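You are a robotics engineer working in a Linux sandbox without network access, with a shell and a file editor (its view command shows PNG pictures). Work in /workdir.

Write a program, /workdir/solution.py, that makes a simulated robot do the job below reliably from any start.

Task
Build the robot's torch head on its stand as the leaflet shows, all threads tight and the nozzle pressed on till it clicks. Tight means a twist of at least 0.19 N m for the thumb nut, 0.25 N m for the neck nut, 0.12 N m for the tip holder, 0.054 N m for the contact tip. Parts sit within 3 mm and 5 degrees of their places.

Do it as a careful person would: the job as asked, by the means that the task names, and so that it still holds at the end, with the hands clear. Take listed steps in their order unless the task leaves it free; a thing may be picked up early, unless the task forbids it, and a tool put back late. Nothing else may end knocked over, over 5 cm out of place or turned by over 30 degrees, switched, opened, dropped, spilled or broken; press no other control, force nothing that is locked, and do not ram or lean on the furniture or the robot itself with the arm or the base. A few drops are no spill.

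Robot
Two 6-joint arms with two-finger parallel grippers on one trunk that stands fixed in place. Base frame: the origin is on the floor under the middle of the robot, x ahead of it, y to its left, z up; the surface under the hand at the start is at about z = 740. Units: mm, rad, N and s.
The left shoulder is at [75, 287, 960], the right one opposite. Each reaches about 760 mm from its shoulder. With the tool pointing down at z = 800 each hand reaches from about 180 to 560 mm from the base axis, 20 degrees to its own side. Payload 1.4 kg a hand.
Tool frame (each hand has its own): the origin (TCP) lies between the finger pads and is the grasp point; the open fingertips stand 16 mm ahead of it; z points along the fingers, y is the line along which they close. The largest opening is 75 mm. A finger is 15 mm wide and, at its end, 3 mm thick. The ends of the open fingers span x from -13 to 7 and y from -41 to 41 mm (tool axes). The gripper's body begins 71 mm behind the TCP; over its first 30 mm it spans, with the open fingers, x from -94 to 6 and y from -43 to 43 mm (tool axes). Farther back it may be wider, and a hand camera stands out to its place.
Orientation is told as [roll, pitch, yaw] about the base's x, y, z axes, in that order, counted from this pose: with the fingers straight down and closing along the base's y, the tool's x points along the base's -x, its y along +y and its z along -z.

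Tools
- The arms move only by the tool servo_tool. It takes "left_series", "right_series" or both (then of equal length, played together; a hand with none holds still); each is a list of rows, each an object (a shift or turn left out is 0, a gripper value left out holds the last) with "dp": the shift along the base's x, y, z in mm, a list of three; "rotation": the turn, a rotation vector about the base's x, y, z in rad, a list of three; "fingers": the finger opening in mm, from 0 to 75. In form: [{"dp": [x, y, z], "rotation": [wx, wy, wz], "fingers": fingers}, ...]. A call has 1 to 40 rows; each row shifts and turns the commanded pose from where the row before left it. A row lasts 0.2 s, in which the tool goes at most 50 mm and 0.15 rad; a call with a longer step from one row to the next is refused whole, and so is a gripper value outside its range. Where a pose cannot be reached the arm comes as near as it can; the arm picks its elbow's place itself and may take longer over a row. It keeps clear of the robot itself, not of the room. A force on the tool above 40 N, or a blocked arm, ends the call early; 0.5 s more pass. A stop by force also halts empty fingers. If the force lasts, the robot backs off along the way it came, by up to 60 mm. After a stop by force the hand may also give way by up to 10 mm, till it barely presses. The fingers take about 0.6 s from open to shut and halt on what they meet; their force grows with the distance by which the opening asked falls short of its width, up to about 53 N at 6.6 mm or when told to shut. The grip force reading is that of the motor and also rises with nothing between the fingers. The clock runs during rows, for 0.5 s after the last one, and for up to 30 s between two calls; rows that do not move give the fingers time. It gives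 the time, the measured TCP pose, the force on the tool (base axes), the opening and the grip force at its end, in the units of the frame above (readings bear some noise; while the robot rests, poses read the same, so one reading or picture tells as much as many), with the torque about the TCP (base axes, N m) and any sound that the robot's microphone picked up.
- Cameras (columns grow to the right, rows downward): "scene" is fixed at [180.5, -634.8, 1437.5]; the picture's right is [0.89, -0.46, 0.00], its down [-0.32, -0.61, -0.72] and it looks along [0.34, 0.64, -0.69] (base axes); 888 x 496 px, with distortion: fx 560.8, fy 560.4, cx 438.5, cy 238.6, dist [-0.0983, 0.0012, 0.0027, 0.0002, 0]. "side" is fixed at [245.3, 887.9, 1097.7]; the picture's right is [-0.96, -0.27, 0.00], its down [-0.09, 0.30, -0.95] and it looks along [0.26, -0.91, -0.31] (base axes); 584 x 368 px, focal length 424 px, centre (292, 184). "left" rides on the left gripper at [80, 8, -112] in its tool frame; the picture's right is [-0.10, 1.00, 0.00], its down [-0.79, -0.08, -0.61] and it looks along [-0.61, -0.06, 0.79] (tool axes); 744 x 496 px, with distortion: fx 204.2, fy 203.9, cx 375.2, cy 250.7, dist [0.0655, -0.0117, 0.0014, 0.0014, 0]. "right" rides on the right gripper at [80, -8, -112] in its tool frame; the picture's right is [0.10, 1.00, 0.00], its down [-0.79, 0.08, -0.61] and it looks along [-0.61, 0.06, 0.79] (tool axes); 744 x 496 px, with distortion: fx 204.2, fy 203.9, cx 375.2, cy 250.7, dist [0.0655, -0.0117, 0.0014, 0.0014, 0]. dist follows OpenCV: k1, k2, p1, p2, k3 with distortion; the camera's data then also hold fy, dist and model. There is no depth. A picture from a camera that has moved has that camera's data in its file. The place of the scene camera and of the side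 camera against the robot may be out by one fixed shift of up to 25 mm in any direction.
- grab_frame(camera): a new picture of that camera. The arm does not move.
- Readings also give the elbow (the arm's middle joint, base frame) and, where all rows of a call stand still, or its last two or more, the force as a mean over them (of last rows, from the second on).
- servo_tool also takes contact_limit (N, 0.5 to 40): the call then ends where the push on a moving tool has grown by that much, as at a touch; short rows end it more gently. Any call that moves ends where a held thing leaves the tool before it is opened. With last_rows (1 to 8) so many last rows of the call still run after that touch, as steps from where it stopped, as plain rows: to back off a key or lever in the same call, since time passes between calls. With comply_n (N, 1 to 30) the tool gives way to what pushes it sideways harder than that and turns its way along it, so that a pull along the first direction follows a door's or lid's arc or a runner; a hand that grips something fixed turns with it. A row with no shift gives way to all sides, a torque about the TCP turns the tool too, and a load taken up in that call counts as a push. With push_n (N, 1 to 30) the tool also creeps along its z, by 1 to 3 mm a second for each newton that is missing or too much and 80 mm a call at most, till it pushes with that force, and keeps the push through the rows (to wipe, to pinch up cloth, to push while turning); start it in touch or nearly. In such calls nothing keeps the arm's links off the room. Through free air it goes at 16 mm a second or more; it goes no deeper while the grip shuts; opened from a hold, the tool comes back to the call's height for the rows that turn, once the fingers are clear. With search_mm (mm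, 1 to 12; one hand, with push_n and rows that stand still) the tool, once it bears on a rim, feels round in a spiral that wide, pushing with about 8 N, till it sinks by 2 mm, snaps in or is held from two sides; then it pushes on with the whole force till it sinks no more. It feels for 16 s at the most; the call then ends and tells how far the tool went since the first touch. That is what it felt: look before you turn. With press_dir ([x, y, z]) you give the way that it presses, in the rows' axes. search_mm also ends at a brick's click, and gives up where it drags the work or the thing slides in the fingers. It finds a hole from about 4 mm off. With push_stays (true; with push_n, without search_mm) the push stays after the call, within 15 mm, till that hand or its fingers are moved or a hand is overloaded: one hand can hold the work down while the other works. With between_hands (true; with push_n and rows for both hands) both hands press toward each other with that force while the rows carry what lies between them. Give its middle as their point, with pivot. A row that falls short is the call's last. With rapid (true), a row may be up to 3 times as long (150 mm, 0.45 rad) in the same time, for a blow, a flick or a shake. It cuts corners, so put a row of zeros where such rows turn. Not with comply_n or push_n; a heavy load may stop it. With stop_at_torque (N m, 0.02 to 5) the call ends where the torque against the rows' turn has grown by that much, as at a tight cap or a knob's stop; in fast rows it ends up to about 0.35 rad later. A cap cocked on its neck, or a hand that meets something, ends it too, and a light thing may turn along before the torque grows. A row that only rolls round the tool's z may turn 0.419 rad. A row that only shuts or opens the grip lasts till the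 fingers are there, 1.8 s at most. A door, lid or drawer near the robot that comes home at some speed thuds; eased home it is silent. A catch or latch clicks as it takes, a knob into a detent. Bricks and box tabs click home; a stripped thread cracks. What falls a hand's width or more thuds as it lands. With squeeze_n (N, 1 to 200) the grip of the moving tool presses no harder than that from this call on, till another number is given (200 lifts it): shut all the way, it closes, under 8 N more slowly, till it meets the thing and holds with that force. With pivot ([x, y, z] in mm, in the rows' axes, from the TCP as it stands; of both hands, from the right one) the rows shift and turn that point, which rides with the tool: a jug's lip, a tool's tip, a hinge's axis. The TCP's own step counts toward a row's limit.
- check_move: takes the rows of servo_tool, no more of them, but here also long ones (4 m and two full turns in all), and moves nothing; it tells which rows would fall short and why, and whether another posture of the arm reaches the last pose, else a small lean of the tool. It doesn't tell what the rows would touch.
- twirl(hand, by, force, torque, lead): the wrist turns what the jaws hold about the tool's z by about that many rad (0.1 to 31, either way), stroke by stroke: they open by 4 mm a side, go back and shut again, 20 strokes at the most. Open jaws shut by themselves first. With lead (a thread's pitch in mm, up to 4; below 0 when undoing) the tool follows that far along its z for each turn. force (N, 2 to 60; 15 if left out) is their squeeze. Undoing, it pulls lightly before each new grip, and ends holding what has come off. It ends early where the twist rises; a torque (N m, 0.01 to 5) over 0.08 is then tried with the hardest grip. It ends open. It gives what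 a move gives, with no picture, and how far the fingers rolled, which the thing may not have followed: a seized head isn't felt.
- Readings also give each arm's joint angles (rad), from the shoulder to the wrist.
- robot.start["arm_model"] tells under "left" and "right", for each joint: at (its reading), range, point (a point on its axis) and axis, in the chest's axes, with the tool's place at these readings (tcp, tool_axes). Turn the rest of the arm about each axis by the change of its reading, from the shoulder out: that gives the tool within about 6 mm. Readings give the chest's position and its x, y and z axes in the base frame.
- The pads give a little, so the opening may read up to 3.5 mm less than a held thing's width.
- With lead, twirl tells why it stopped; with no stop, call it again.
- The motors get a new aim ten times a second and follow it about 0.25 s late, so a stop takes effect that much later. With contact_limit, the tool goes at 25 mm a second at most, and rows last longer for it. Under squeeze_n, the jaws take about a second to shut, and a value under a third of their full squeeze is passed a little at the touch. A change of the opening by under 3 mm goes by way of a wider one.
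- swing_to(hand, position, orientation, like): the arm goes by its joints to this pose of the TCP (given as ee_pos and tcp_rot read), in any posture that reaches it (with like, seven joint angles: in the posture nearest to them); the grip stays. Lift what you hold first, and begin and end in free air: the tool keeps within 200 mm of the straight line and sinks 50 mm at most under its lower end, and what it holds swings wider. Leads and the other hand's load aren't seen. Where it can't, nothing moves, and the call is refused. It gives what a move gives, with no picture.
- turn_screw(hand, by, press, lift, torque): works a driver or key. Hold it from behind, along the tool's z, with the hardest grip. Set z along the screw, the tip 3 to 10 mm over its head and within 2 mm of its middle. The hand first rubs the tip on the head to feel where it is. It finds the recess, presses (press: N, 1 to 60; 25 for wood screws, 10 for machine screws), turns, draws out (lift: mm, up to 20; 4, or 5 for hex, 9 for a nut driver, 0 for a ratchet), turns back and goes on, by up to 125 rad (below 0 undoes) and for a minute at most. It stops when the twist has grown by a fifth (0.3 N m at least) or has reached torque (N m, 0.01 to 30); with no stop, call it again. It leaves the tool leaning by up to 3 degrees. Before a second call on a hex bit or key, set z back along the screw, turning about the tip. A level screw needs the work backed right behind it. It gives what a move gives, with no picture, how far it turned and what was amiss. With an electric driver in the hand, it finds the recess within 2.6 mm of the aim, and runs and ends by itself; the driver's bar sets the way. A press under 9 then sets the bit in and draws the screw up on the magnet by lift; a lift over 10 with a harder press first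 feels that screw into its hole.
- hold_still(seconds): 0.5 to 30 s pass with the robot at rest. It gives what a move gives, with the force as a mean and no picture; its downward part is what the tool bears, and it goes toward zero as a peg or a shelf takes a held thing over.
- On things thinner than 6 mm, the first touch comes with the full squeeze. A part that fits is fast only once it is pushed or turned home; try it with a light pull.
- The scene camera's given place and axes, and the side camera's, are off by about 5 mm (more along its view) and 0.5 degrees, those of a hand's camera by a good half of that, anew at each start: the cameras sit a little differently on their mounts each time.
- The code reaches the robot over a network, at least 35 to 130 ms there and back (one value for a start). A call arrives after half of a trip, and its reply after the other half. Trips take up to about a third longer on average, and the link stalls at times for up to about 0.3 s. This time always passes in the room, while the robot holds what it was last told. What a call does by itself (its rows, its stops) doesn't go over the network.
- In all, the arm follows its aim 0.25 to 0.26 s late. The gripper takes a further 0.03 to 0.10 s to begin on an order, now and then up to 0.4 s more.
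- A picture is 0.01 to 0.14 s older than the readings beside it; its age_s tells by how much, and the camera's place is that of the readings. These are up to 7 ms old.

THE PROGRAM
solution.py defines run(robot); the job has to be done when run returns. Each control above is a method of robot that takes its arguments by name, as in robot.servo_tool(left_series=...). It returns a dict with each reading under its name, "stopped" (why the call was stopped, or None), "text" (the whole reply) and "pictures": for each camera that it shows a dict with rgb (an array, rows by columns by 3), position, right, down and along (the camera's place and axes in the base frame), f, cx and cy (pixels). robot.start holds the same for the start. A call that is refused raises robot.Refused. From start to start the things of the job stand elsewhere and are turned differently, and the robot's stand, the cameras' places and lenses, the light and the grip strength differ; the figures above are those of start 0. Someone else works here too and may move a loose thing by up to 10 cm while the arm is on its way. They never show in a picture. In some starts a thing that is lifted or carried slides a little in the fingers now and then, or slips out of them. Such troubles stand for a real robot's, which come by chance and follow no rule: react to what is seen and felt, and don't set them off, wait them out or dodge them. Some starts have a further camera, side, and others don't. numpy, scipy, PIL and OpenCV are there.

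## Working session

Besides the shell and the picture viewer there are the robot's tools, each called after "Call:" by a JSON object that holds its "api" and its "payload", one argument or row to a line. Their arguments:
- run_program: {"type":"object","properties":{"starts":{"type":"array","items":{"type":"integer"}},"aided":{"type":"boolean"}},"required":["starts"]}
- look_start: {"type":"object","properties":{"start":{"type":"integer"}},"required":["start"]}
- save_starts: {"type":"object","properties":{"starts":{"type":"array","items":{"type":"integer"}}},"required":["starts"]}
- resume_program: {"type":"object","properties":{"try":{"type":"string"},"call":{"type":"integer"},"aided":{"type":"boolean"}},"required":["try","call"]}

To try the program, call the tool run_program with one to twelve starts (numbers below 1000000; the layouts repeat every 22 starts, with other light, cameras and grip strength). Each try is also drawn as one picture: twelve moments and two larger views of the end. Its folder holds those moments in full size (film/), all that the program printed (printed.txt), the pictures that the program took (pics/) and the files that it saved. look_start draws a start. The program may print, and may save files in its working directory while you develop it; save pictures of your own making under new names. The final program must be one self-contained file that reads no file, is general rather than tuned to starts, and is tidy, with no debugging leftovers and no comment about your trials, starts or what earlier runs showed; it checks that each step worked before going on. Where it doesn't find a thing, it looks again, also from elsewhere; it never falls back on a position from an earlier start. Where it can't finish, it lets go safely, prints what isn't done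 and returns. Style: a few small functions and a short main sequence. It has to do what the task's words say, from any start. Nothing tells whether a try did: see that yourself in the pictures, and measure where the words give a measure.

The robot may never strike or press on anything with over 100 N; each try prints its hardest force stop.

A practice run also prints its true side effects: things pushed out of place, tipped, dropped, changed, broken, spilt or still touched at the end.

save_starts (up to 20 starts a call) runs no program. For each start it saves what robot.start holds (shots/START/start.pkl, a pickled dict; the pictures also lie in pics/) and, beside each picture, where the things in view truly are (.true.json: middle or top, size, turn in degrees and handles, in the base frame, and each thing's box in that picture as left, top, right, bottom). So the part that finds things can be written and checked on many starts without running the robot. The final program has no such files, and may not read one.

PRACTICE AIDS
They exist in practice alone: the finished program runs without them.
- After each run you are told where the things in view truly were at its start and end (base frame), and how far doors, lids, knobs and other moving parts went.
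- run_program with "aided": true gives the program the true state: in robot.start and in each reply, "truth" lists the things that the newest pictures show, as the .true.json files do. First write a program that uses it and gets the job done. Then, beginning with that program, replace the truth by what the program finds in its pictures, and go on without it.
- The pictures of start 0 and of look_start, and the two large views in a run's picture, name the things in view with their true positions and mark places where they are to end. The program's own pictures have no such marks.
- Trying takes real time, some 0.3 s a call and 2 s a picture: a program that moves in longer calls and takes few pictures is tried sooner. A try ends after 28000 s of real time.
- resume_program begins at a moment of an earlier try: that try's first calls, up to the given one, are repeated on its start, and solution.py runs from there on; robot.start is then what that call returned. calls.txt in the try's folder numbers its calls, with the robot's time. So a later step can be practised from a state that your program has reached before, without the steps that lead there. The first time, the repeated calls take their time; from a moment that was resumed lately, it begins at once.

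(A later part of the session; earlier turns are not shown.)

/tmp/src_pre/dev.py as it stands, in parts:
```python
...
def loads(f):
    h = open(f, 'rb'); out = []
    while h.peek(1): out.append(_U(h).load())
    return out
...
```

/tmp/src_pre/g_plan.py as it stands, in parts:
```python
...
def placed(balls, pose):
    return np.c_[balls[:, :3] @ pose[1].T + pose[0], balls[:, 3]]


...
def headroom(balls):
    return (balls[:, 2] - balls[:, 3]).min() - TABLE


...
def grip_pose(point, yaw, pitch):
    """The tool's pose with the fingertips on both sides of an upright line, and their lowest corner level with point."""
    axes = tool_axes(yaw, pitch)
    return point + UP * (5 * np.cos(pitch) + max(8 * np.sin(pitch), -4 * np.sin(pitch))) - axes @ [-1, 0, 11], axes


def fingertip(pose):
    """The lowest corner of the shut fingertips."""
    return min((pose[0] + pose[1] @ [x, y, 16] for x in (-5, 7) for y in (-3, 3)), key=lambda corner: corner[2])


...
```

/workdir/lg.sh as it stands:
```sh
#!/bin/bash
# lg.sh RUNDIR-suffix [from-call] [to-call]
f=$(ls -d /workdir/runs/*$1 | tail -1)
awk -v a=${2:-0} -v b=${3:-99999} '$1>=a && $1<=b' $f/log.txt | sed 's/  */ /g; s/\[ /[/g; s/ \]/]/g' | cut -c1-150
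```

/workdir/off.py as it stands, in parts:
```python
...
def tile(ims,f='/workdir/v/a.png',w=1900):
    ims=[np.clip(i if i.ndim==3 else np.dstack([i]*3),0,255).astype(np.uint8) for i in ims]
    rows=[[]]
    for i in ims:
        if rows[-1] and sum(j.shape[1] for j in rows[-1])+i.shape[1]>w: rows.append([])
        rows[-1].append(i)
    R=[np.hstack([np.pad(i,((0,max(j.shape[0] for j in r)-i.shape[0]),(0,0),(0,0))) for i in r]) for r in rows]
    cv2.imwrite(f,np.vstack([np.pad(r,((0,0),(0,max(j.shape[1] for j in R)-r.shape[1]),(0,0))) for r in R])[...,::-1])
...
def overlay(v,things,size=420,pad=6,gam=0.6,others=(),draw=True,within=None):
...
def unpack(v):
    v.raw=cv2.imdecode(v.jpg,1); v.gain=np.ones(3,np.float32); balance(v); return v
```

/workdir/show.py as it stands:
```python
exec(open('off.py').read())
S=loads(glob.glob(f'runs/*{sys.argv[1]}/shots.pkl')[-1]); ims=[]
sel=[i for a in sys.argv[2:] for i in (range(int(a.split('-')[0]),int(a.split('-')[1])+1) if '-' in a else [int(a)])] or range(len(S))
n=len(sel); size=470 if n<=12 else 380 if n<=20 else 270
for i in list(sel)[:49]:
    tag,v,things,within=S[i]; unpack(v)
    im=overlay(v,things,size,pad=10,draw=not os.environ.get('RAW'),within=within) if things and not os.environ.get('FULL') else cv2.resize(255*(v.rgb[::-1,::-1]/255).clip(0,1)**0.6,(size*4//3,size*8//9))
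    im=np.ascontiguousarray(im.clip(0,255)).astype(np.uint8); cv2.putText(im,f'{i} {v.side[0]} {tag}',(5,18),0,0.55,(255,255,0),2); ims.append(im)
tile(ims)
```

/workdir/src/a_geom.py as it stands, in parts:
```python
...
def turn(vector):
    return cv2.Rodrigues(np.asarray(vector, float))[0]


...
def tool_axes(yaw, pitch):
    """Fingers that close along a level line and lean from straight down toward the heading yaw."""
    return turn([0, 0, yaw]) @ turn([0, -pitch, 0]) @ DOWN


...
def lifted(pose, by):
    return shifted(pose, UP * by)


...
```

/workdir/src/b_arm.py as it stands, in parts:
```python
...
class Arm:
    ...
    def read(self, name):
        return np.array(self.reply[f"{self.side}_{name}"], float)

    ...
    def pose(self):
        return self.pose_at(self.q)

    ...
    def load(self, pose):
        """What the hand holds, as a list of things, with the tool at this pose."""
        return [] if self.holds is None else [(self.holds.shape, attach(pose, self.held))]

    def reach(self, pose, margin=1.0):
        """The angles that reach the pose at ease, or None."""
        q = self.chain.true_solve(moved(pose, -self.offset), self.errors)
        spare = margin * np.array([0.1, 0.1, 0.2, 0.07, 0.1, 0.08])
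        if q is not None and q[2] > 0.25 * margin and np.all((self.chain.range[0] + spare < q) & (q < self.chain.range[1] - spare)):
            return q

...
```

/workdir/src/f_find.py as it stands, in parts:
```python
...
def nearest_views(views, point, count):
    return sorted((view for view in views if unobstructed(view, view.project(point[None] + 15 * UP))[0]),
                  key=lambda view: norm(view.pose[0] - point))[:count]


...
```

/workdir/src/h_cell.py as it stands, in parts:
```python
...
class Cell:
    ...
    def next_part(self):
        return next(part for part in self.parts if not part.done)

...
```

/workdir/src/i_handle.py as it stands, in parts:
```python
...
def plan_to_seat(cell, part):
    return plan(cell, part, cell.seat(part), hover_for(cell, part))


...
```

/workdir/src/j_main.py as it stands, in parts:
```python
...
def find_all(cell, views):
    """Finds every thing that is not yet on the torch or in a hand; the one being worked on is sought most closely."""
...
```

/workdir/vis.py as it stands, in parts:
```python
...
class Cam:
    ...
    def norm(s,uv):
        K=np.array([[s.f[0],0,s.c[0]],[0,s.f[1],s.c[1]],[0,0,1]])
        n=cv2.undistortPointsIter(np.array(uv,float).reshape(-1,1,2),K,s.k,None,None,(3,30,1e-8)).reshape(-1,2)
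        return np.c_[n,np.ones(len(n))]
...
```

```bash
cd /workdir && cat > t50.py <<'EOF'
"""offline finder test: t50.py run state_index survey_first_shot"""
exec(open('off.py').read())
def say(*a): print('  ',*[round(float(x),2) if isinstance(x,(float,np.floating)) else x for x in a]) if a[1]==WANT else None
run,st=sys.argv[1],sys.argv[2]
S=loads(f'runs/{run}/shots.pkl'); C=load(f'runs/{run}/st_{st}.pkl')['cell']
for old,new in zip(C.all,kit()): new.pose=old.pose; new.done=old.done; old.__dict__.update(new.__dict__)
WANT=C.next_part.name
ims=[]
for i0 in map(int,sys.argv[3:]):
    V=[unpack(s[1]) for s in itertools.takewhile(lambda s:s[0]=='survey',S[i0:])]
    t=time.time(); part=C.next_part; print('survey',i0,len(V),'before',part.pose and part.pose[0])
    find_all(C,V); print(' ->',part.pose and (part.pose[0],np.degrees(np.arccos(part.pose[1][2,2]))),'missing',[p.name for p in C.all if p.pose is None],round(time.time()-t))
    if part.pose:
        ims+=[overlay(v,[part.thing],300,pad=10) for v in nearest_views(V,part.pose[0],3)]
        t=time.time(); p=plan_to_seat(C,part); print(' plan',p[0],p[1] and p[1].side,round(time.time()-t,1))
tile(ims,w=1800)
EOF
python3 t50.py 046_start97 3 75 97 && cp v/a.png v/b.png && python3 t50.py 046_start104 2 45 76 97 116
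```

```text
survey 75 20 before [746.38 560.59 740.  ]
   confirm thumb nut [732.57 557.3  740.  ] 0.0 0.0 0.58
   confirm thumb nut [731.4  557.01 740.  ] 0.0 0.0 0.58
   confirm thumb nut [600.77 150.95 740.  ] 0.0 0.0 0.48
   confirm thumb nut [626.42 136.21 740.  ] 0.0 0.0 0.44
   confirm thumb nut [594.86 114.7  740.  ] 0.0 0.0 0.39
   confirm thumb nut [ 476.13 -505.54  740.  ] 0.0 0.0 0.17
   confirm thumb nut [ 364.4  -501.17  740.  ] 0.0 0.0 0.15
   confirm thumb nut [ 275.34 -498.47  740.  ] 0.0 0.0 0.16
   confirm thumb nut [486.51  93.4  783.14] 1.56 0.0 0.35
   confirm thumb nut [482.9   94.2  787.25] 1.56 0.0 0.31
   confirm thumb nut [481.99  97.94 793.91] 1.56 0.0 0.3
   confirm thumb nut [480.96  93.81 797.47] 1.56 0.0 0.31
   confirm thumb nut [478.7  100.21 802.65] 1.56 0.0 0.3
   confirm thumb nut [724.86 561.93 751.8 ] 0.13 1.57 0.51
   confirm thumb nut [723.98 564.87 751.8 ] 0.68 1.57 0.53
   confirm thumb nut [720.36 561.81 751.8 ] 1.15 1.57 0.55
   confirm thumb nut [719.22 557.23 751.8 ] 1.54 1.57 0.58
   confirm thumb nut [719.69 555.26 751.8 ] 1.72 1.57 0.59
   confirm thumb nut [719.76 554.44 751.8 ] 1.8 1.57 0.58
   confirm thumb nut [724.06 548.3  751.8 ] 2.41 1.57 0.59
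   confirm thumb nut [725.98 547.31 751.8 ] 2.63 1.57 0.6
   confirm thumb nut [728.12 546.46 751.8 ] 2.92 1.57 0.58
   confirm thumb nut [734.94 548.59 751.8 ] -2.55 1.57 0.54
   confirm thumb nut [741.44 552.08 751.8 ] -1.97 1.57 0.57
   confirm thumb nut [742.27 553.52 751.8 ] -1.85 1.57 0.58
   confirm thumb nut [743.18 560.77 751.8 ] -1.27 1.57 0.61
   confirm thumb nut [740.7  564.15 751.8 ] -0.94 1.57 0.63
   confirm thumb nut [740.29 564.65 751.8 ] -0.89 1.57 0.63
   confirm thumb nut [734.29 566.56 751.8 ] -0.34 1.57 0.55
   confirm thumb nut [600.96 165.04 751.8 ] 0.03 1.57 0.42
   confirm thumb nut [595.34 161.64 751.8 ] 0.4 1.57 0.39
   confirm thumb nut [595.56 161.35 751.8 ] 0.68 1.57 0.4
   confirm thumb nut [591.73 153.35 751.8 ] 1.19 1.57 0.45
   confirm thumb nut [590.94 151.76 751.8 ] 1.3 1.57 0.45
   confirm thumb nut [589.18 148.45 751.8 ] 1.58 1.57 0.45
   confirm thumb nut [590.32 146.07 751.8 ] 2.07 1.57 0.39
   confirm thumb nut [611.   152.38 751.8 ] -1.18 1.57 0.43
   confirm thumb nut [608.86 161.13 751.8 ] -0.64 1.57 0.4
   confirm thumb nut [604.48 161.93 751.8 ] -0.38 1.57 0.44
   confirm thumb nut [601.85 163.96 751.8 ] -0.18 1.57 0.43
   confirm thumb nut [734.62 566.47 746.61] -0.36 1.08 0.58
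   confirm thumb nut [726.89 560.02 746.61] 0.43 1.08 0.51
   confirm thumb nut [724.52 562.76 746.61] 0.88 1.08 0.54
   confirm thumb nut [721.06 558.91 746.61] 1.37 1.08 0.55
   confirm thumb nut [723.07 555.06 746.61] 1.8 1.08 0.56
   confirm thumb nut [723.92 552.29 746.61] 2.1 1.08 0.57
   confirm thumb nut [725.16 551.06 746.61] 2.27 1.08 0.56
   confirm thumb nut [729.34 545.85 746.61] 3.04 1.08 0.54
   confirm thumb nut [730.47 546.21 746.61] 3.13 1.08 0.54
   confirm thumb nut [737.86 550.27 746.61] -2.21 1.08 0.57
   confirm thumb nut [739.74 551.98 746.61] -1.99 1.08 0.59
   confirm thumb nut [740.97 556.74 746.61] -1.53 1.08 0.63
   confirm thumb nut [740.91 558.06 746.61] -1.43 1.08 0.63
   confirm thumb nut [740.86 560.45 746.61] -1.26 1.08 0.63
   confirm thumb nut [740.55 561.56 746.61] -1.17 1.08 0.62
   confirm thumb nut [736.56 565.71 746.61] -0.6 1.08 0.6
   confirm thumb nut [599.4  165.95 746.61] 0.16 1.08 0.42
   confirm thumb nut [594.46 165.17 746.61] 0.36 1.08 0.41
   confirm thumb nut [594.91 157.84 746.61] 0.72 1.08 0.45
   confirm thumb nut [590.94 155.87 746.61] 1.01 1.08 0.44
   confirm thumb nut [590.37 149.67 746.61] 1.55 1.08 0.42
   confirm thumb nut [591.14 145.47 746.61] 2.06 1.08 0.44
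   confirm thumb nut [610.83 152.91 746.61] -1.23 1.08 0.55
   confirm thumb nut [608.58 161.68 746.61] -0.74 1.08 0.44
   confirm thumb nut [601.64 164.8  746.61] -0.01 1.08 0.4
 -> (array([740.7 , 564.15, 751.8 ]), np.float64(90.0)) missing [] 18
 plan inf None 0.0
survey 97 20 before [740.7  564.15 751.8 ]
   confirm thumb nut [738.93 562.66 751.8 ] -0.94 1.57 0.09
   confirm thumb nut [677.49 541.09 740.  ] 0.0 0.0 0.58
   confirm thumb nut [601.51 151.47 740.  ] 0.0 0.0 0.46
   confirm thumb nut [626.39 136.1  740.  ] 0.0 0.0 0.45
   confirm thumb nut [594.44 115.02 740.  ] 0.0 0.0 0.39
   confirm thumb nut [ 465.95 -505.85  740.  ] 0.0 0.0 0.17
   confirm thumb nut [ 375.97 -500.54  740.  ] 0.0 0.0 0.15
   confirm thumb nut [ 278.19 -498.86  740.  ] 0.0 0.0 0.16
   confirm thumb nut [486.16  93.15 783.27] 1.56 0.0 0.36
   confirm thumb nut [482.52  94.43 787.21] 1.56 0.0 0.31
   confirm thumb nut [481.8   97.4  794.36] 1.56 0.0 0.3
   confirm thumb nut [477.41  93.58 797.48] 1.56 0.0 0.3
   confirm thumb nut [478.48  99.95 802.93] 1.56 0.0 0.29
   confirm thumb nut [670.56 546.17 751.8 ] 0.11 1.57 0.49
   confirm thumb nut [670.3  549.15 751.8 ] 0.65 1.57 0.52
   confirm thumb nut [668.6  547.76 751.8 ] 0.91 1.57 0.52
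   confirm thumb nut [665.48 540.65 751.8 ] 1.59 1.57 0.57
   confirm thumb nut [665.63 539.55 751.8 ] 1.7 1.57 0.57
   confirm thumb nut [665.81 537.36 751.8 ] 1.89 1.57 0.56
   confirm thumb nut [670.03 532.38 751.8 ] 2.42 1.57 0.58
   confirm thumb nut [671.13 531.87 751.8 ] 2.55 1.57 0.58
   confirm thumb nut [675.71 529.51 751.8 ] -3.14 1.57 0.54
   confirm thumb nut [680.46 532.52 751.8 ] -2.64 1.57 0.51
   confirm thumb nut [686.37 534.7  751.8 ] -2.14 1.57 0.53
   confirm thumb nut [688.15 537.6  751.8 ] -1.86 1.57 0.55
   confirm thumb nut [687.45 546.6  751.8 ] -1.08 1.57 0.62
   confirm thumb nut [686.96 547.45 751.8 ] -1.0 1.57 0.62
   confirm thumb nut [686.61 547.97 751.8 ] -0.96 1.57 0.62
   confirm thumb nut [680.63 550.5  751.8 ] -0.36 1.57 0.52
   confirm thumb nut [600.81 164.79 751.8 ] 0.07 1.57 0.41
   confirm thumb nut [599.71 164.63 751.8 ] 0.14 1.57 0.41
   confirm thumb nut [595.64 161.59 751.8 ] 0.75 1.57 0.38
   confirm thumb nut [591.53 153.59 751.8 ] 1.18 1.57 0.43
   confirm thumb nut [590.82 151.64 751.8 ] 1.32 1.57 0.44
   confirm thumb nut [589.44 148.28 751.8 ] 1.59 1.57 0.44
   confirm thumb nut [590.19 145.83 751.8 ] 2.05 1.57 0.39
   confirm thumb nut [612.14 152.97 751.8 ] -1.18 1.57 0.4
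   confirm thumb nut [608.77 159.82 751.8 ] -0.69 1.57 0.41
   confirm thumb nut [605.03 161.81 751.8 ] -0.38 1.57 0.43
   confirm thumb nut [600.98 163.19 751.8 ] -0.12 1.57 0.43
   confirm thumb nut [679.9  550.4  746.61] -0.27 1.08 0.54
   confirm thumb nut [676.22 549.48 746.61] 0.13 1.08 0.52
   confirm thumb nut [670.49 547.09 746.61] 0.84 1.08 0.52
   confirm thumb nut [667.93 545.36 746.61] 1.1 1.08 0.53
   confirm thumb nut [668.42 539.82 746.61] 1.72 1.08 0.55
   confirm thumb nut [669.56 536.96 746.61] 2.04 1.08 0.55
   confirm thumb nut [670.67 535.61 746.61] 2.21 1.08 0.55
   confirm thumb nut [674.7  529.86 746.61] 2.99 1.08 0.51
   confirm thumb nut [676.53 530.57 746.61] 3.11 1.08 0.53
   confirm thumb nut [684.03 533.91 746.61] -2.29 1.08 0.53
   confirm thumb nut [685.96 536.12 746.61] -2.0 1.08 0.56
   confirm thumb nut [687.27 540.95 746.61] -1.53 1.08 0.6
   confirm thumb nut [687.33 542.1  746.61] -1.44 1.08 0.6
   confirm thumb nut [687.12 544.7  746.61] -1.26 1.08 0.59
   confirm thumb nut [684.29 548.67 746.61] -0.8 1.08 0.58
   confirm thumb nut [682.77 549.84 746.61] -0.61 1.08 0.58
   confirm thumb nut [599.35 166.43 746.61] 0.2 1.08 0.41
   confirm thumb nut [592.   164.55 746.61] 0.4 1.08 0.39
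   confirm thumb nut [594.95 157.95 746.61] 0.77 1.08 0.44
   confirm thumb nut [592.   156.58 746.61] 0.98 1.08 0.43
   confirm thumb nut [585.47 151.78 746.61] 1.38 1.08 0.42
   confirm thumb nut [591.11 145.38 746.61] 2.06 1.08 0.43
   confirm thumb nut [609.95 152.57 746.61] -1.21 1.08 0.53
   confirm thumb nut [607.63 162.35 746.61] -0.66 1.08 0.42
   confirm thumb nut [602.67 164.17 746.61] -0.1 1.08 0.39
 -> (array([686.96, 547.45, 751.8 ]), np.float64(90.0)) missing [] 21
 plan inf None 0.0
survey 45 19 before [651.63 328.9  740.  ]
   confirm thumb nut [775.78 186.87 740.  ] 0.0 0.0 0.69
   confirm thumb nut [650.39 328.53 740.  ] 0.0 0.0 0.07
   confirm thumb nut [618.53 270.19 740.  ] 0.0 0.0 0.69
   confirm thumb nut [775.18 186.9  740.  ] 0.0 0.0 0.69
   confirm thumb nut [776.33 186.7  740.  ] 0.0 0.0 0.69
   confirm thumb nut [523.93 427.59 740.  ] 0.0 0.0 0.43
   confirm thumb nut [522.97 412.2  740.  ] 0.0 0.0 0.61
   confirm thumb nut [546.49 398.51 740.  ] 0.0 0.0 0.61
   confirm thumb nut [557.81 419.18 740.  ] 0.0 0.0 0.73
   confirm thumb nut [512.47 -13.41 782.01] 1.54 0.0 0.39
   confirm thumb nut [507.68 -16.12 787.81] 1.54 0.0 0.33
   confirm thumb nut [505.71 -17.07 790.34] 1.54 0.0 0.32
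   confirm thumb nut [508.38 -15.72 796.79] 1.54 0.0 0.31
   confirm thumb nut [506.89 -18.15 801.24] 1.54 0.0 0.3
   confirm thumb nut [618.57 281.8  751.8 ] -0.04 1.57 0.54
   confirm thumb nut [614.13 279.94 751.8 ] 0.44 1.57 0.55
   confirm thumb nut [609.35 278.09 751.8 ] 0.86 1.57 0.55
   confirm thumb nut [608.32 275.66 751.8 ] 1.08 1.57 0.56
   confirm thumb nut [607.77 269.96 751.8 ] 1.59 1.57 0.55
   confirm thumb nut [608.95 264.04 751.8 ] 2.13 1.57 0.52
   confirm thumb nut [612.35 260.62 751.8 ] 2.57 1.57 0.53
   confirm thumb nut [616.51 258.98 751.8 ] 2.99 1.57 0.54
   confirm thumb nut [619.58 259.11 751.8 ] -2.99 1.57 0.56
   confirm thumb nut [623.63 260.96 751.8 ] -2.62 1.57 0.57
   confirm thumb nut [627.  263.1 751.8] -2.29 1.57 0.56
   confirm thumb nut [628.81 268.2  751.8 ] -1.8 1.57 0.57
   confirm thumb nut [628.86 269.99 751.8 ] -1.62 1.57 0.57
   confirm thumb nut [627.77 274.13 751.8 ] -1.14 1.57 0.54
   confirm thumb nut [625.34 277.52 751.8 ] -0.74 1.57 0.53
   confirm thumb nut [619.73 281.75 751.8 ] -0.15 1.57 0.53
   confirm thumb nut [772.07 197.98 751.8 ] 0.19 1.57 0.61
   confirm thumb nut [768.37 195.21 751.8 ] 0.61 1.57 0.6
   confirm thumb nut [765.02 195.74 751.8 ] 0.84 1.57 0.57
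   confirm thumb nut [764.45 191.38 751.8 ] 1.19 1.57 0.58
   confirm thumb nut [763.84 186.03 751.8 ] 1.63 1.57 0.6
   confirm thumb nut [764.14 184.59 751.8 ] 1.77 1.57 0.6
   confirm thumb nut [765.95 180.69 751.8 ] 2.13 1.57 0.6
   confirm thumb nut [767.12 178.75 751.8 ] 2.38 1.57 0.58
   confirm thumb nut [770.74 177.17 751.8 ] 2.8 1.57 0.61
   confirm thumb nut [773.38 179.58 751.8 ] -3.06 1.57 0.54
   confirm thumb nut [773.48 197.54 751.8 ] 0.03 1.57 0.59
   confirm thumb nut [615.49 279.93 746.61] 0.28 1.08 0.56
   confirm thumb nut [613.42 279.07 746.61] 0.49 1.08 0.57
   confirm thumb nut [613.02 278.85 746.61] 0.54 1.08 0.57
   confirm thumb nut [607.52 275.16 746.61] 1.18 1.08 0.55
   confirm thumb nut [606.87 269.9  746.61] 1.61 1.08 0.55
   confirm thumb nut [608.38 267.26 746.61] 1.85 1.08 0.55
   confirm thumb nut [613.11 262.43 746.61] 2.53 1.08 0.54
   confirm thumb nut [617.29 260.67 746.61] 3.07 1.08 0.56
   confirm thumb nut [622.74 260.71 746.61] -2.67 1.08 0.59
   confirm thumb nut [624.36 262.09 746.61] -2.5 1.08 0.58
   confirm thumb nut [624.97 262.47 746.61] -2.44 1.08 0.59
   confirm thumb nut [628.73 269.35 746.61] -1.68 1.08 0.59
   confirm thumb nut [628.82 270.17 746.61] -1.59 1.08 0.59
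   confirm thumb nut [628.69 271.25 746.61] -1.47 1.08 0.58
   confirm thumb nut [624.89 277.57 746.61] -0.71 1.08 0.55
   confirm thumb nut [622.57 278.91 746.61] -0.49 1.08 0.54
   confirm thumb nut [774.8  195.67 746.61] -0.1 1.08 0.58
   confirm thumb nut [769.89 196.15 746.61] 0.51 1.08 0.59
   confirm thumb nut [766.53 195.03 746.61] 0.79 1.08 0.57
   confirm thumb nut [764.61 190.42 746.61] 1.28 1.08 0.58
   confirm thumb nut [764.93 186.56 746.61] 1.59 1.08 0.63
   confirm thumb nut [765.13 185.74 746.61] 1.68 1.08 0.63
   confirm thumb nut [760.3  182.79 746.61] 2.31 1.08 0.46
   confirm thumb nut [770.85 177.63 746.61] 2.76 1.08 0.6
   confirm thumb nut [773.19 179.87 746.61] -3.02 1.08 0.57
 -> (array([618.53, 270.19, 740.  ]), np.float64(0.0)) missing [] 24
 plan 1.8371023858968067 left 0.6
survey 76 19 before [618.53 270.19 740.  ]
   confirm thumb nut [775.91 186.91 740.  ] 0.0 0.0 0.69
   confirm thumb nut [619.05 270.26 740.  ] 0.0 0.0 0.09
   confirm thumb nut [775.37 186.92 740.  ] 0.0 0.0 0.68
   confirm thumb nut [776.16 186.96 740.  ] 0.0 0.0 0.69
   confirm thumb nut [548.67 398.79 740.  ] 0.0 0.0 0.64
   confirm thumb nut [522.38 413.49 740.  ] 0.0 0.0 0.57
   confirm thumb nut [557.94 420.33 740.  ] 0.0 0.0 0.72
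   confirm thumb nut [504.81 -18.16 784.48] 1.54 0.0 0.6
   confirm thumb nut [505.04 -17.94 793.05] 1.54 0.0 0.73
   confirm thumb nut [505.02 -17.94 793.14] 1.54 0.0 0.73
   confirm thumb nut [504.99 -17.94 793.22] 1.54 0.0 0.73
   confirm thumb nut [504.97 -17.95 793.3 ] 1.54 0.0 0.73
   confirm thumb nut [771.72 197.88 751.8 ] 0.22 1.57 0.6
   confirm thumb nut [768.59 195.34 751.8 ] 0.59 1.57 0.59
   confirm thumb nut [764.73 196.82 751.8 ] 0.79 1.57 0.55
   confirm thumb nut [764.44 191.4  751.8 ] 1.2 1.57 0.58
   confirm thumb nut [764.08 186.13 751.8 ] 1.63 1.57 0.6
   confirm thumb nut [764.21 184.67 751.8 ] 1.76 1.57 0.6
   confirm thumb nut [766.07 180.73 751.8 ] 2.12 1.57 0.6
   confirm thumb nut [767.08 178.89 751.8 ] 2.34 1.57 0.59
   confirm thumb nut [770.73 177.16 751.8 ] 2.8 1.57 0.61
   confirm thumb nut [773.08 178.96 751.8 ] -3.09 1.57 0.55
   confirm thumb nut [773.33 197.16 751.8 ] 0.02 1.57 0.59
   confirm thumb nut [518.16 422.28 751.8 ] 0.42 1.57 0.57
   confirm thumb nut [515.82 420.31 751.8 ] 0.64 1.57 0.56
   confirm thumb nut [513.   418.93 751.8 ] 0.85 1.57 0.52
   confirm thumb nut [512.36 413.79 751.8 ] 1.21 1.57 0.52
   confirm thumb nut [511.94 410.69 751.8 ] 1.44 1.57 0.53
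   confirm thumb nut [514.18 407.07 751.8 ] 2.09 1.57 0.53
   confirm thumb nut [516.94 405.59 751.8 ] 2.57 1.57 0.56
   confirm thumb nut [774.22 195.58 746.61] -0.05 1.08 0.57
   confirm thumb nut [767.97 197.79 746.61] 0.56 1.08 0.55
   confirm thumb nut [766.49 194.71 746.61] 0.83 1.08 0.57
   confirm thumb nut [764.99 190.82 746.61] 1.24 1.08 0.57
   confirm thumb nut [765.05 186.44 746.61] 1.6 1.08 0.62
   confirm thumb nut [765.31 185.53 746.61] 1.7 1.08 0.62
   confirm thumb nut [760.8  182.17 746.61] 2.34 1.08 0.45
   confirm thumb nut [771.09 177.59 746.61] 2.76 1.08 0.6
   confirm thumb nut [773.2  179.8  746.61] -2.98 1.08 0.56
   confirm thumb nut [779.67 196.01 746.61] -0.43 1.08 0.61
   confirm thumb nut [773.26 195.95 746.61] 0.3 1.08 0.57
   confirm thumb nut [770.1  193.12 746.61] 0.83 1.08 0.56
   confirm thumb nut [782.66 180.22 746.61] -2.35 1.08 0.63
   confirm thumb nut [784.25 180.83 746.61] -2.19 1.08 0.62
   confirm thumb nut [785.13 184.47 746.61] -1.95 1.08 0.58
   confirm thumb nut [786.2  188.72 746.61] -1.41 1.08 0.64
   confirm thumb nut [785.86 190.08 746.61] -1.31 1.08 0.63
   confirm thumb nut [785.52 191.12 746.61] -1.23 1.08 0.62
   confirm thumb nut [781.38 195.5  746.61] -0.6 1.08 0.61
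 -> (array([505.02, -17.94, 793.14]), np.float64(1.2074182697257333e-06)) missing [] 17
 plan 2.132285466105577 left 0.9
survey 97 38 before [505.02 -17.94 793.14]
   confirm thumb nut [761.68 187.26 740.  ] 0.0 0.0 0.52
   confirm thumb nut [761.68 187.26 740.  ] 0.0 0.0 0.52
   confirm thumb nut [758.55 189.97 740.  ] 0.0 0.0 0.61
   confirm thumb nut [505.04 -17.88 793.02] 1.54 0.0 0.7
   confirm thumb nut [756.07 192.65 740.  ] 0.0 0.0 0.53
   confirm thumb nut [761.93 187.72 740.  ] 0.0 0.0 0.52
   confirm thumb nut [522.3  426.44 740.  ] 0.0 0.0 0.47
   confirm thumb nut [558.74 401.5  740.  ] 0.0 0.0 0.55
   confirm thumb nut [559.36 418.33 740.  ] 0.0 0.0 0.62
   confirm thumb nut [504.78 -18.64 784.75] 1.54 0.0 0.55
   confirm thumb nut [505.05 -17.87 792.97] 1.54 0.0 0.7
   confirm thumb nut [505.04 -17.88 793.02] 1.54 0.0 0.7
   confirm thumb nut [505.03 -17.88 793.07] 1.54 0.0 0.7
   confirm thumb nut [504.1  -20.53 796.77] 1.54 0.0 0.54
   confirm thumb nut [751.96 204.19 751.8 ] 0.35 1.57 0.51
   confirm thumb nut [750.28 201.82 751.8 ] 0.55 1.57 0.55
   confirm thumb nut [749.73 198.29 751.8 ] 0.76 1.57 0.62
   confirm thumb nut [748.01 195.05 751.8 ] 1.11 1.57 0.64
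   confirm thumb nut [747.16 193.75 751.8 ] 1.25 1.57 0.63
   confirm thumb nut [744.83 191.17 751.8 ] 1.79 1.57 0.53
   confirm thumb nut [745.  190.1 751.8] 1.95 1.57 0.52
   confirm thumb nut [750.35 189.59 751.8 ] 2.47 1.57 0.5
   confirm thumb nut [753.91 201.34 751.8 ] -0.63 1.57 0.43
   confirm thumb nut [761.09 203.53 751.8 ] -0.32 1.57 0.56
   confirm thumb nut [755.34 180.22 751.8 ] 2.75 1.57 0.6
   confirm thumb nut [757.92 178.87 751.8 ] 3.11 1.57 0.61
   confirm thumb nut [760.02 179.05 751.8 ] -2.96 1.57 0.6
   confirm thumb nut [767.2  179.67 751.8 ] -2.4 1.57 0.6
   confirm thumb nut [769.36 184.98 751.8 ] -2.0 1.57 0.62
   confirm thumb nut [769.68 188.06 751.8 ] -1.73 1.57 0.67
   confirm thumb nut [769.86 190.31 751.8 ] -1.54 1.57 0.67
   confirm thumb nut [770.01 192.85 751.8 ] -1.35 1.57 0.65
   confirm thumb nut [766.86 198.35 751.8 ] -0.79 1.57 0.57
   confirm thumb nut [763.79 199.23 751.8 ] -0.48 1.57 0.6
   confirm thumb nut [760.43 199.38 746.61] -0.26 1.08 0.61
   confirm thumb nut [756.37 198.83 746.61] 0.25 1.08 0.59
   confirm thumb nut [752.48 195.72 746.61] 0.88 1.08 0.58
   confirm thumb nut [767.47 184.54 746.61] -2.1 1.08 0.64
   confirm thumb nut [769.24 190.4  746.61] -1.52 1.08 0.66
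   confirm thumb nut [769.2  191.08 746.61] -1.47 1.08 0.66
   confirm thumb nut [768.87 192.46 746.61] -1.38 1.08 0.67
   confirm thumb nut [768.53 193.52 746.61] -1.3 1.08 0.65
   confirm thumb nut [763.44 198.55 746.61] -0.6 1.08 0.6
   confirm thumb nut [757.54 202.07 746.61] -0.18 1.08 0.55
   confirm thumb nut [753.4  202.91 746.61] 0.23 1.08 0.53
   confirm thumb nut [751.19 199.22 746.61] 0.62 1.08 0.59
   confirm thumb nut [748.42 198.21 746.61] 0.88 1.08 0.57
   confirm thumb nut [747.32 196.05 746.61] 1.08 1.08 0.56
   confirm thumb nut [749.53 189.6  746.61] 1.73 1.08 0.61
   confirm thumb nut [759.65 201.18 746.61] -0.34 1.08 0.56
 -> (array([505.05, -17.87, 792.97]), np.float64(1.2074182697257333e-06)) missing [] 25
 plan 2.1384967323976207 left 1.0
survey 116 19 before [505.05 -17.87 792.97]
   confirm thumb nut [758.58 189.98 740.  ] 0.0 0.0 0.62
   confirm thumb nut [505.04 -18.01 793.05] 1.54 0.0 0.72
   confirm thumb nut [757.66 191.23 740.  ] 0.0 0.0 0.59
   confirm thumb nut [760.19 189.21 740.  ] 0.0 0.0 0.6
   confirm thumb nut [524.35 426.87 740.  ] 0.0 0.0 0.44
   confirm thumb nut [549.2  398.84 740.  ] 0.0 0.0 0.67
   confirm thumb nut [558.2  419.67 740.  ] 0.0 0.0 0.72
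   confirm thumb nut [504.83 -18.29 784.28] 1.54 0.0 0.59
   confirm thumb nut [505.06 -18.01 792.97] 1.54 0.0 0.72
   confirm thumb nut [505.04 -18.01 793.05] 1.54 0.0 0.72
   confirm thumb nut [505.01 -18.01 793.13] 1.54 0.0 0.72
   confirm thumb nut [504.99 -18.01 793.21] 1.54 0.0 0.72
   confirm thumb nut [756.48 202.93 751.8 ] 0.09 1.57 0.57
   confirm thumb nut [754.26 201.55 751.8 ] 0.29 1.57 0.59
   confirm thumb nut [750.86 199.34 751.8 ] 0.63 1.57 0.6
   confirm thumb nut [748.36 198.16 751.8 ] 0.83 1.57 0.59
   confirm thumb nut [747.37 193.76 751.8 ] 1.25 1.57 0.62
   confirm thumb nut [746.02 188.02 751.8 ] 1.74 1.57 0.61
   confirm thumb nut [745.94 188.91 751.8 ] 2.17 1.57 0.49
   confirm thumb nut [752.08 187.25 751.8 ] 2.47 1.57 0.53
   confirm thumb nut [758.8  198.64 751.8 ] -0.86 1.57 0.45
   confirm thumb nut [764.21 201.1  751.8 ] -0.53 1.57 0.62
   confirm thumb nut [762.84 202.67 751.8 ] -0.38 1.57 0.61
   confirm thumb nut [759.84 200.23 751.8 ] -0.16 1.57 0.61
   confirm thumb nut [754.73 199.23 751.8 ] 0.37 1.57 0.6
   confirm thumb nut [756.34 180.15 751.8 ] 2.94 1.57 0.62
   confirm thumb nut [761.31 179.35 751.8 ] -2.88 1.57 0.62
   confirm thumb nut [767.61 183.03 751.8 ] -2.22 1.57 0.62
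   confirm thumb nut [769.35 184.89 751.8 ] -2.01 1.57 0.61
   confirm thumb nut [769.66 188.09 751.8 ] -1.73 1.57 0.67
   confirm thumb nut [769.99 191.04 751.8 ] -1.49 1.57 0.67
   confirm thumb nut [770.09 194.18 751.8 ] -1.24 1.57 0.63
   confirm thumb nut [769.45 196.1  751.8 ] -1.06 1.57 0.62
   confirm thumb nut [763.93 199.48 751.8 ] -0.49 1.57 0.62
   confirm thumb nut [760.64 200.48 746.61] -0.33 1.08 0.61
   confirm thumb nut [756.54 200.22 746.61] 0.07 1.08 0.62
   confirm thumb nut [751.7  199.27 746.61] 0.57 1.08 0.6
   confirm thumb nut [749.73 198.26 746.61] 0.74 1.08 0.6
   confirm thumb nut [749.43 191.71 746.61] 1.42 1.08 0.65
   confirm thumb nut [749.39 190.15 746.61] 1.64 1.08 0.62
   confirm thumb nut [762.74 199.32 746.61] -0.52 1.08 0.62
   confirm thumb nut [760.13 199.33 746.61] -0.2 1.08 0.63
   confirm thumb nut [758.88 195.33 746.61] 0.44 1.08 0.5
   confirm thumb nut [756.7  181.32 746.61] 2.89 1.08 0.61
   confirm thumb nut [760.93 181.03 746.61] -2.83 1.08 0.62
   confirm thumb nut [765.29 182.61 746.61] -2.37 1.08 0.66
   confirm thumb nut [767.55 184.49 746.61] -2.11 1.08 0.64
   confirm thumb nut [769.27 189.87 746.61] -1.56 1.08 0.66
   confirm thumb nut [769.27 191.34 746.61] -1.45 1.08 0.66
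   confirm thumb nut [768.82 193.09 746.61] -1.33 1.08 0.65
   confirm thumb nut [764.7  198.21 746.61] -0.67 1.08 0.61
   confirm thumb nut [763.28 198.93 746.61] -0.48 1.08 0.62
 -> (array([505.04, -18.01, 793.05]), np.float64(1.2074182697257333e-06)) missing [] 21
 plan 2.1355675133522474 left 1.6
```

```bash
cd /workdir && cat > t51.py <<'EOF'
exec(open('off.py').read())
for run,st in (('046_start97',2),('046_start104',2),('046_start108',2)):
    C=load(f'runs/{run}/st_{st}.pkl')['cell']; a=C.arms[0]
    print(run,'base',a.chain.base,'nuts r',[round(norm((p.pose[0]-a.chain.base)[:2])) for p in C.parts[2:4]], 'range',a.chain.range[:,1:4].T.ravel())
    a.offset=np.zeros(6)
    def rmax(f,m):
        return max([r for r in range(600,860) if a.reach(f(np.r_[a.chain.base[:2]+[r,0],TABLE]),m) is not None],default=0)
    for p,low in ((.85,6),(.92,6),(.97,8),(1.0,9)):
        f=lambda c,z=0:lifted(grip_pose(c+UP*low,0,p),z)
        print('  grasp',p,low,'cam',round(headroom(placed(PALM,f(np.r_[0,0,TABLE]))),1),[rmax(lambda c:f(c,z),m) for z,m in((24,1),(0,1),(0,0.3))])
    for p,roll in ((.75,0),(1.0,0),(1.0,1.5),(1.1,1.5),(1.2,1.5),(1.25,1.5)):
        ax=tool_axes(0,p)@turn(UP*roll)
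        f=lambda c,z=0:(c+UP*(17.5+z)-fingertip((np.zeros(3),ax)),ax)
        print('  tip',p,roll,'cam',round(headroom(placed(PALM,f(np.r_[0,0,TABLE]))),1),[rmax(lambda c:f(c,z),m) for z,m in((20,1),(0,1),(0,0.3))])
EOF
python3 t51.py; python3 - <<'EOF'
import json,glob,numpy as np
for s in range(22):
    T={}
    for f in glob.glob(f'/workdir/shots/{s}/pics/*.true.json'):
        for t in json.load(open(f))['things']: T[(t['name'],tuple(t['centre']))]=t
    o=[(n[:9],round(min(np.hypot(c[0]-60,c[1]-y) for y in(300,-300)))) for n,c in T if n!='leaflet']
    print(s,[x for x in o if x[1]>640])
EOF
```

```text
046_start97 base [ 60.  299.8 919.4] nuts r [483, 734] range [-1.54  2.06 -0.21  2.81 -1.3   1.78]
  grasp 0.85 6 cam 19.9 [691, 691, 695]
  grasp 0.92 6 cam 8.9 [704, 704, 708]
  grasp 0.97 8 cam 3.1 [713, 713, 716]
  grasp 1.0 9 cam -0.7 [719, 718, 721]
  tip 0.75 0 cam 46.9 [666, 668, 671]
  tip 1.0 0 cam 7.8 [719, 718, 722]
  tip 1.0 1.5 cam 33.8 [739, 737, 741]
  tip 1.1 1.5 cam 23.7 [750, 747, 751]
  tip 1.2 1.5 cam 13.3 [758, 754, 758]
  tip 1.25 1.5 cam 8.1 [760, 756, 760]
046_start104 base [ 59.9 300.  919.1] nuts r [592, 725] range [-1.54  2.06 -0.21  2.81 -1.3   1.78]
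  grasp 0.85 6 cam 19.9 [692, 692, 695]
  grasp 0.92 6 cam 8.9 [705, 705, 708]
  grasp 0.97 8 cam 3.1 [715, 714, 717]
  grasp 1.0 9 cam -0.7 [720, 719, 722]
  tip 0.75 0 cam 46.9 [667, 668, 671]
  tip 1.0 0 cam 7.8 [720, 719, 722]
  tip 1.0 1.5 cam 33.8 [740, 738, 741]
  tip 1.1 1.5 cam 23.7 [752, 749, 752]
  tip 1.2 1.5 cam 13.3 [760, 756, 759]
  tip 1.25 1.5 cam 8.1 [762, 758, 761]
046_start108 base [ 59.8 300.1 919.1] nuts r [502, 654] range [-1.54  2.06 -0.21  2.81 -1.3   1.78]
  grasp 0.85 6 cam 19.9 [691, 691, 695]
  grasp 0.92 6 cam 8.9 [705, 704, 708]
  grasp 0.97 8 cam 3.1 [714, 713, 717]
  grasp 1.0 9 cam -0.7 [719, 718, 722]
  tip 0.75 0 cam 46.9 [667, 668, 672]
  tip 1.0 0 cam 7.8 [719, 718, 722]
  tip 1.0 1.5 cam 33.8 [739, 737, 741]
  tip 1.1 1.5 cam 23.7 [750, 747, 751]
  tip 1.2 1.5 cam 13.3 [758, 754, 758]
  tip 1.25 1.5 cam 8.1 [760, 756, 760]
0 []
1 []
2 []
3 []
4 []
5 [('torch bod', 643), ('insulator', 656)]
6 []
7 []
8 [('neck nut', 645)]
9 [('thumb nut', 741)]
10 []
11 []
12 []
13 []
14 []
15 []
16 [('thumb nut', 698)]
17 [('rubber bo', 654)]
18 []
19 []
20 [('thumb nut', 654)]
21 []
```

```bash
cd /workdir && ./lg.sh 046_start97 302 312 | grep -v confirm; ./lg.sh 046_start104 297 308 | grep -v confirm | tail -6; cat exp_drag.py; sed -n 300,312p runs/046_start97/calls.txt | cut -c1-150; python3 show.py 046_start97 73 74
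```

```text
 302 716 #72 spot 0.63 [-0.25 -0.38 -0.53] [0. 0. 0.] [(0.83,)]
 302 716 rests thumb nut [-0.25 -0.38 -0.73 0. 0. 2.7]
 302 716 state 3 calls 302 cpu 64 MB 241
 302 716 PART thumb nut
 302 716 plan thumb nut None inf None None
 302 716 plan thumb nut None inf None None
 302 716 plan thumb nut None inf None None
 302 716 plan thumb nut None inf None None
 302 716 plan thumb nut None inf None None
 302 716 plan thumb nut None inf None None
 302 716 plan thumb nut None inf None None
 302 716 plan thumb nut None inf None None
 302 716 plan thumb nut None inf None None
 302 716 plan thumb nut None inf None None
 302 716 plan thumb nut None inf None None
 302 716 plan thumb nut None inf None None
 302 717 plan thumb nut None inf None None
 302 717 plan thumb nut None inf None None
 302 717 plan thumb nut None inf None None
 302 717 drag left [np.float64(63.1), np.float64(63.4)]
 306 723 #73 spot 0.66 [0.46 0.43 0.] [0. 0. 0.] [(0.77,)]
 308 725 #74 spot 0.63 [0.25 0.5 0.] [0. 0. 0.] [(0.66,)]
 310 728 pressing [2.54 0.61 -0.36] [2.5 0.6 1.1]
 311 730 dragged [-61.07 -23.72 -10.59] [4.3 1.8 -3.1]
 297 683 plan thumb nut None inf None None
 297 683 drag left [np.float64(67.0), np.float64(67.0)]
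 302 695 #95 spot 0.69 [5.78 -5.37 0.] [0. 0. 0.] [(0.8,)]
 304 699 #96 spot 0.67 [0.25 0.41 0.] [0. 0. 0.] [(0.64,)]
 306 701 pressing [1.82 0.45 -1.51] [-2.5 1.4 2.7]
 307 703 dragged [-63.82 9.64 -10.25] [3.5 0.2 -3.]
def run(robot):
    global RB,C
    RB=Recorder(robot); C=Cell(RB)
    try:
        survey(C); keep(0)
        far=lambda p: min(norm(p.pose[0][:2]-a.chain.base[:2]) for a in C.arms)
        part=max(C.parts[2:4],key=far)
        if far(part)<705: part=C.parts[0]
        say('PART',part.name,part.pose[0],heading(part.pose))
        for k in range(2):
            try: arm=fetch(C,part); set_down(C,arm,free_places(C,part)); break
            except Trouble as e: say('TROUBLE',e); recover(C,0)
    except Exception: print(traceback.format_exc()[-700:]); say(traceback.format_exc())
300 712.4 s grab_frame
301 715.2 s servo_tool
302 715.3 s grab_frame
303 725.0 s servo_tool
304 726.0 s servo_tool
305 727.1 s servo_tool
306 727.2 s grab_frame
307 730.8 s servo_tool
308 731.0 s grab_frame
309 733.4 s servo_tool
310 735.6 s servo_tool
311 740.3 s servo_tool
312 743.0 s servo_tool
```

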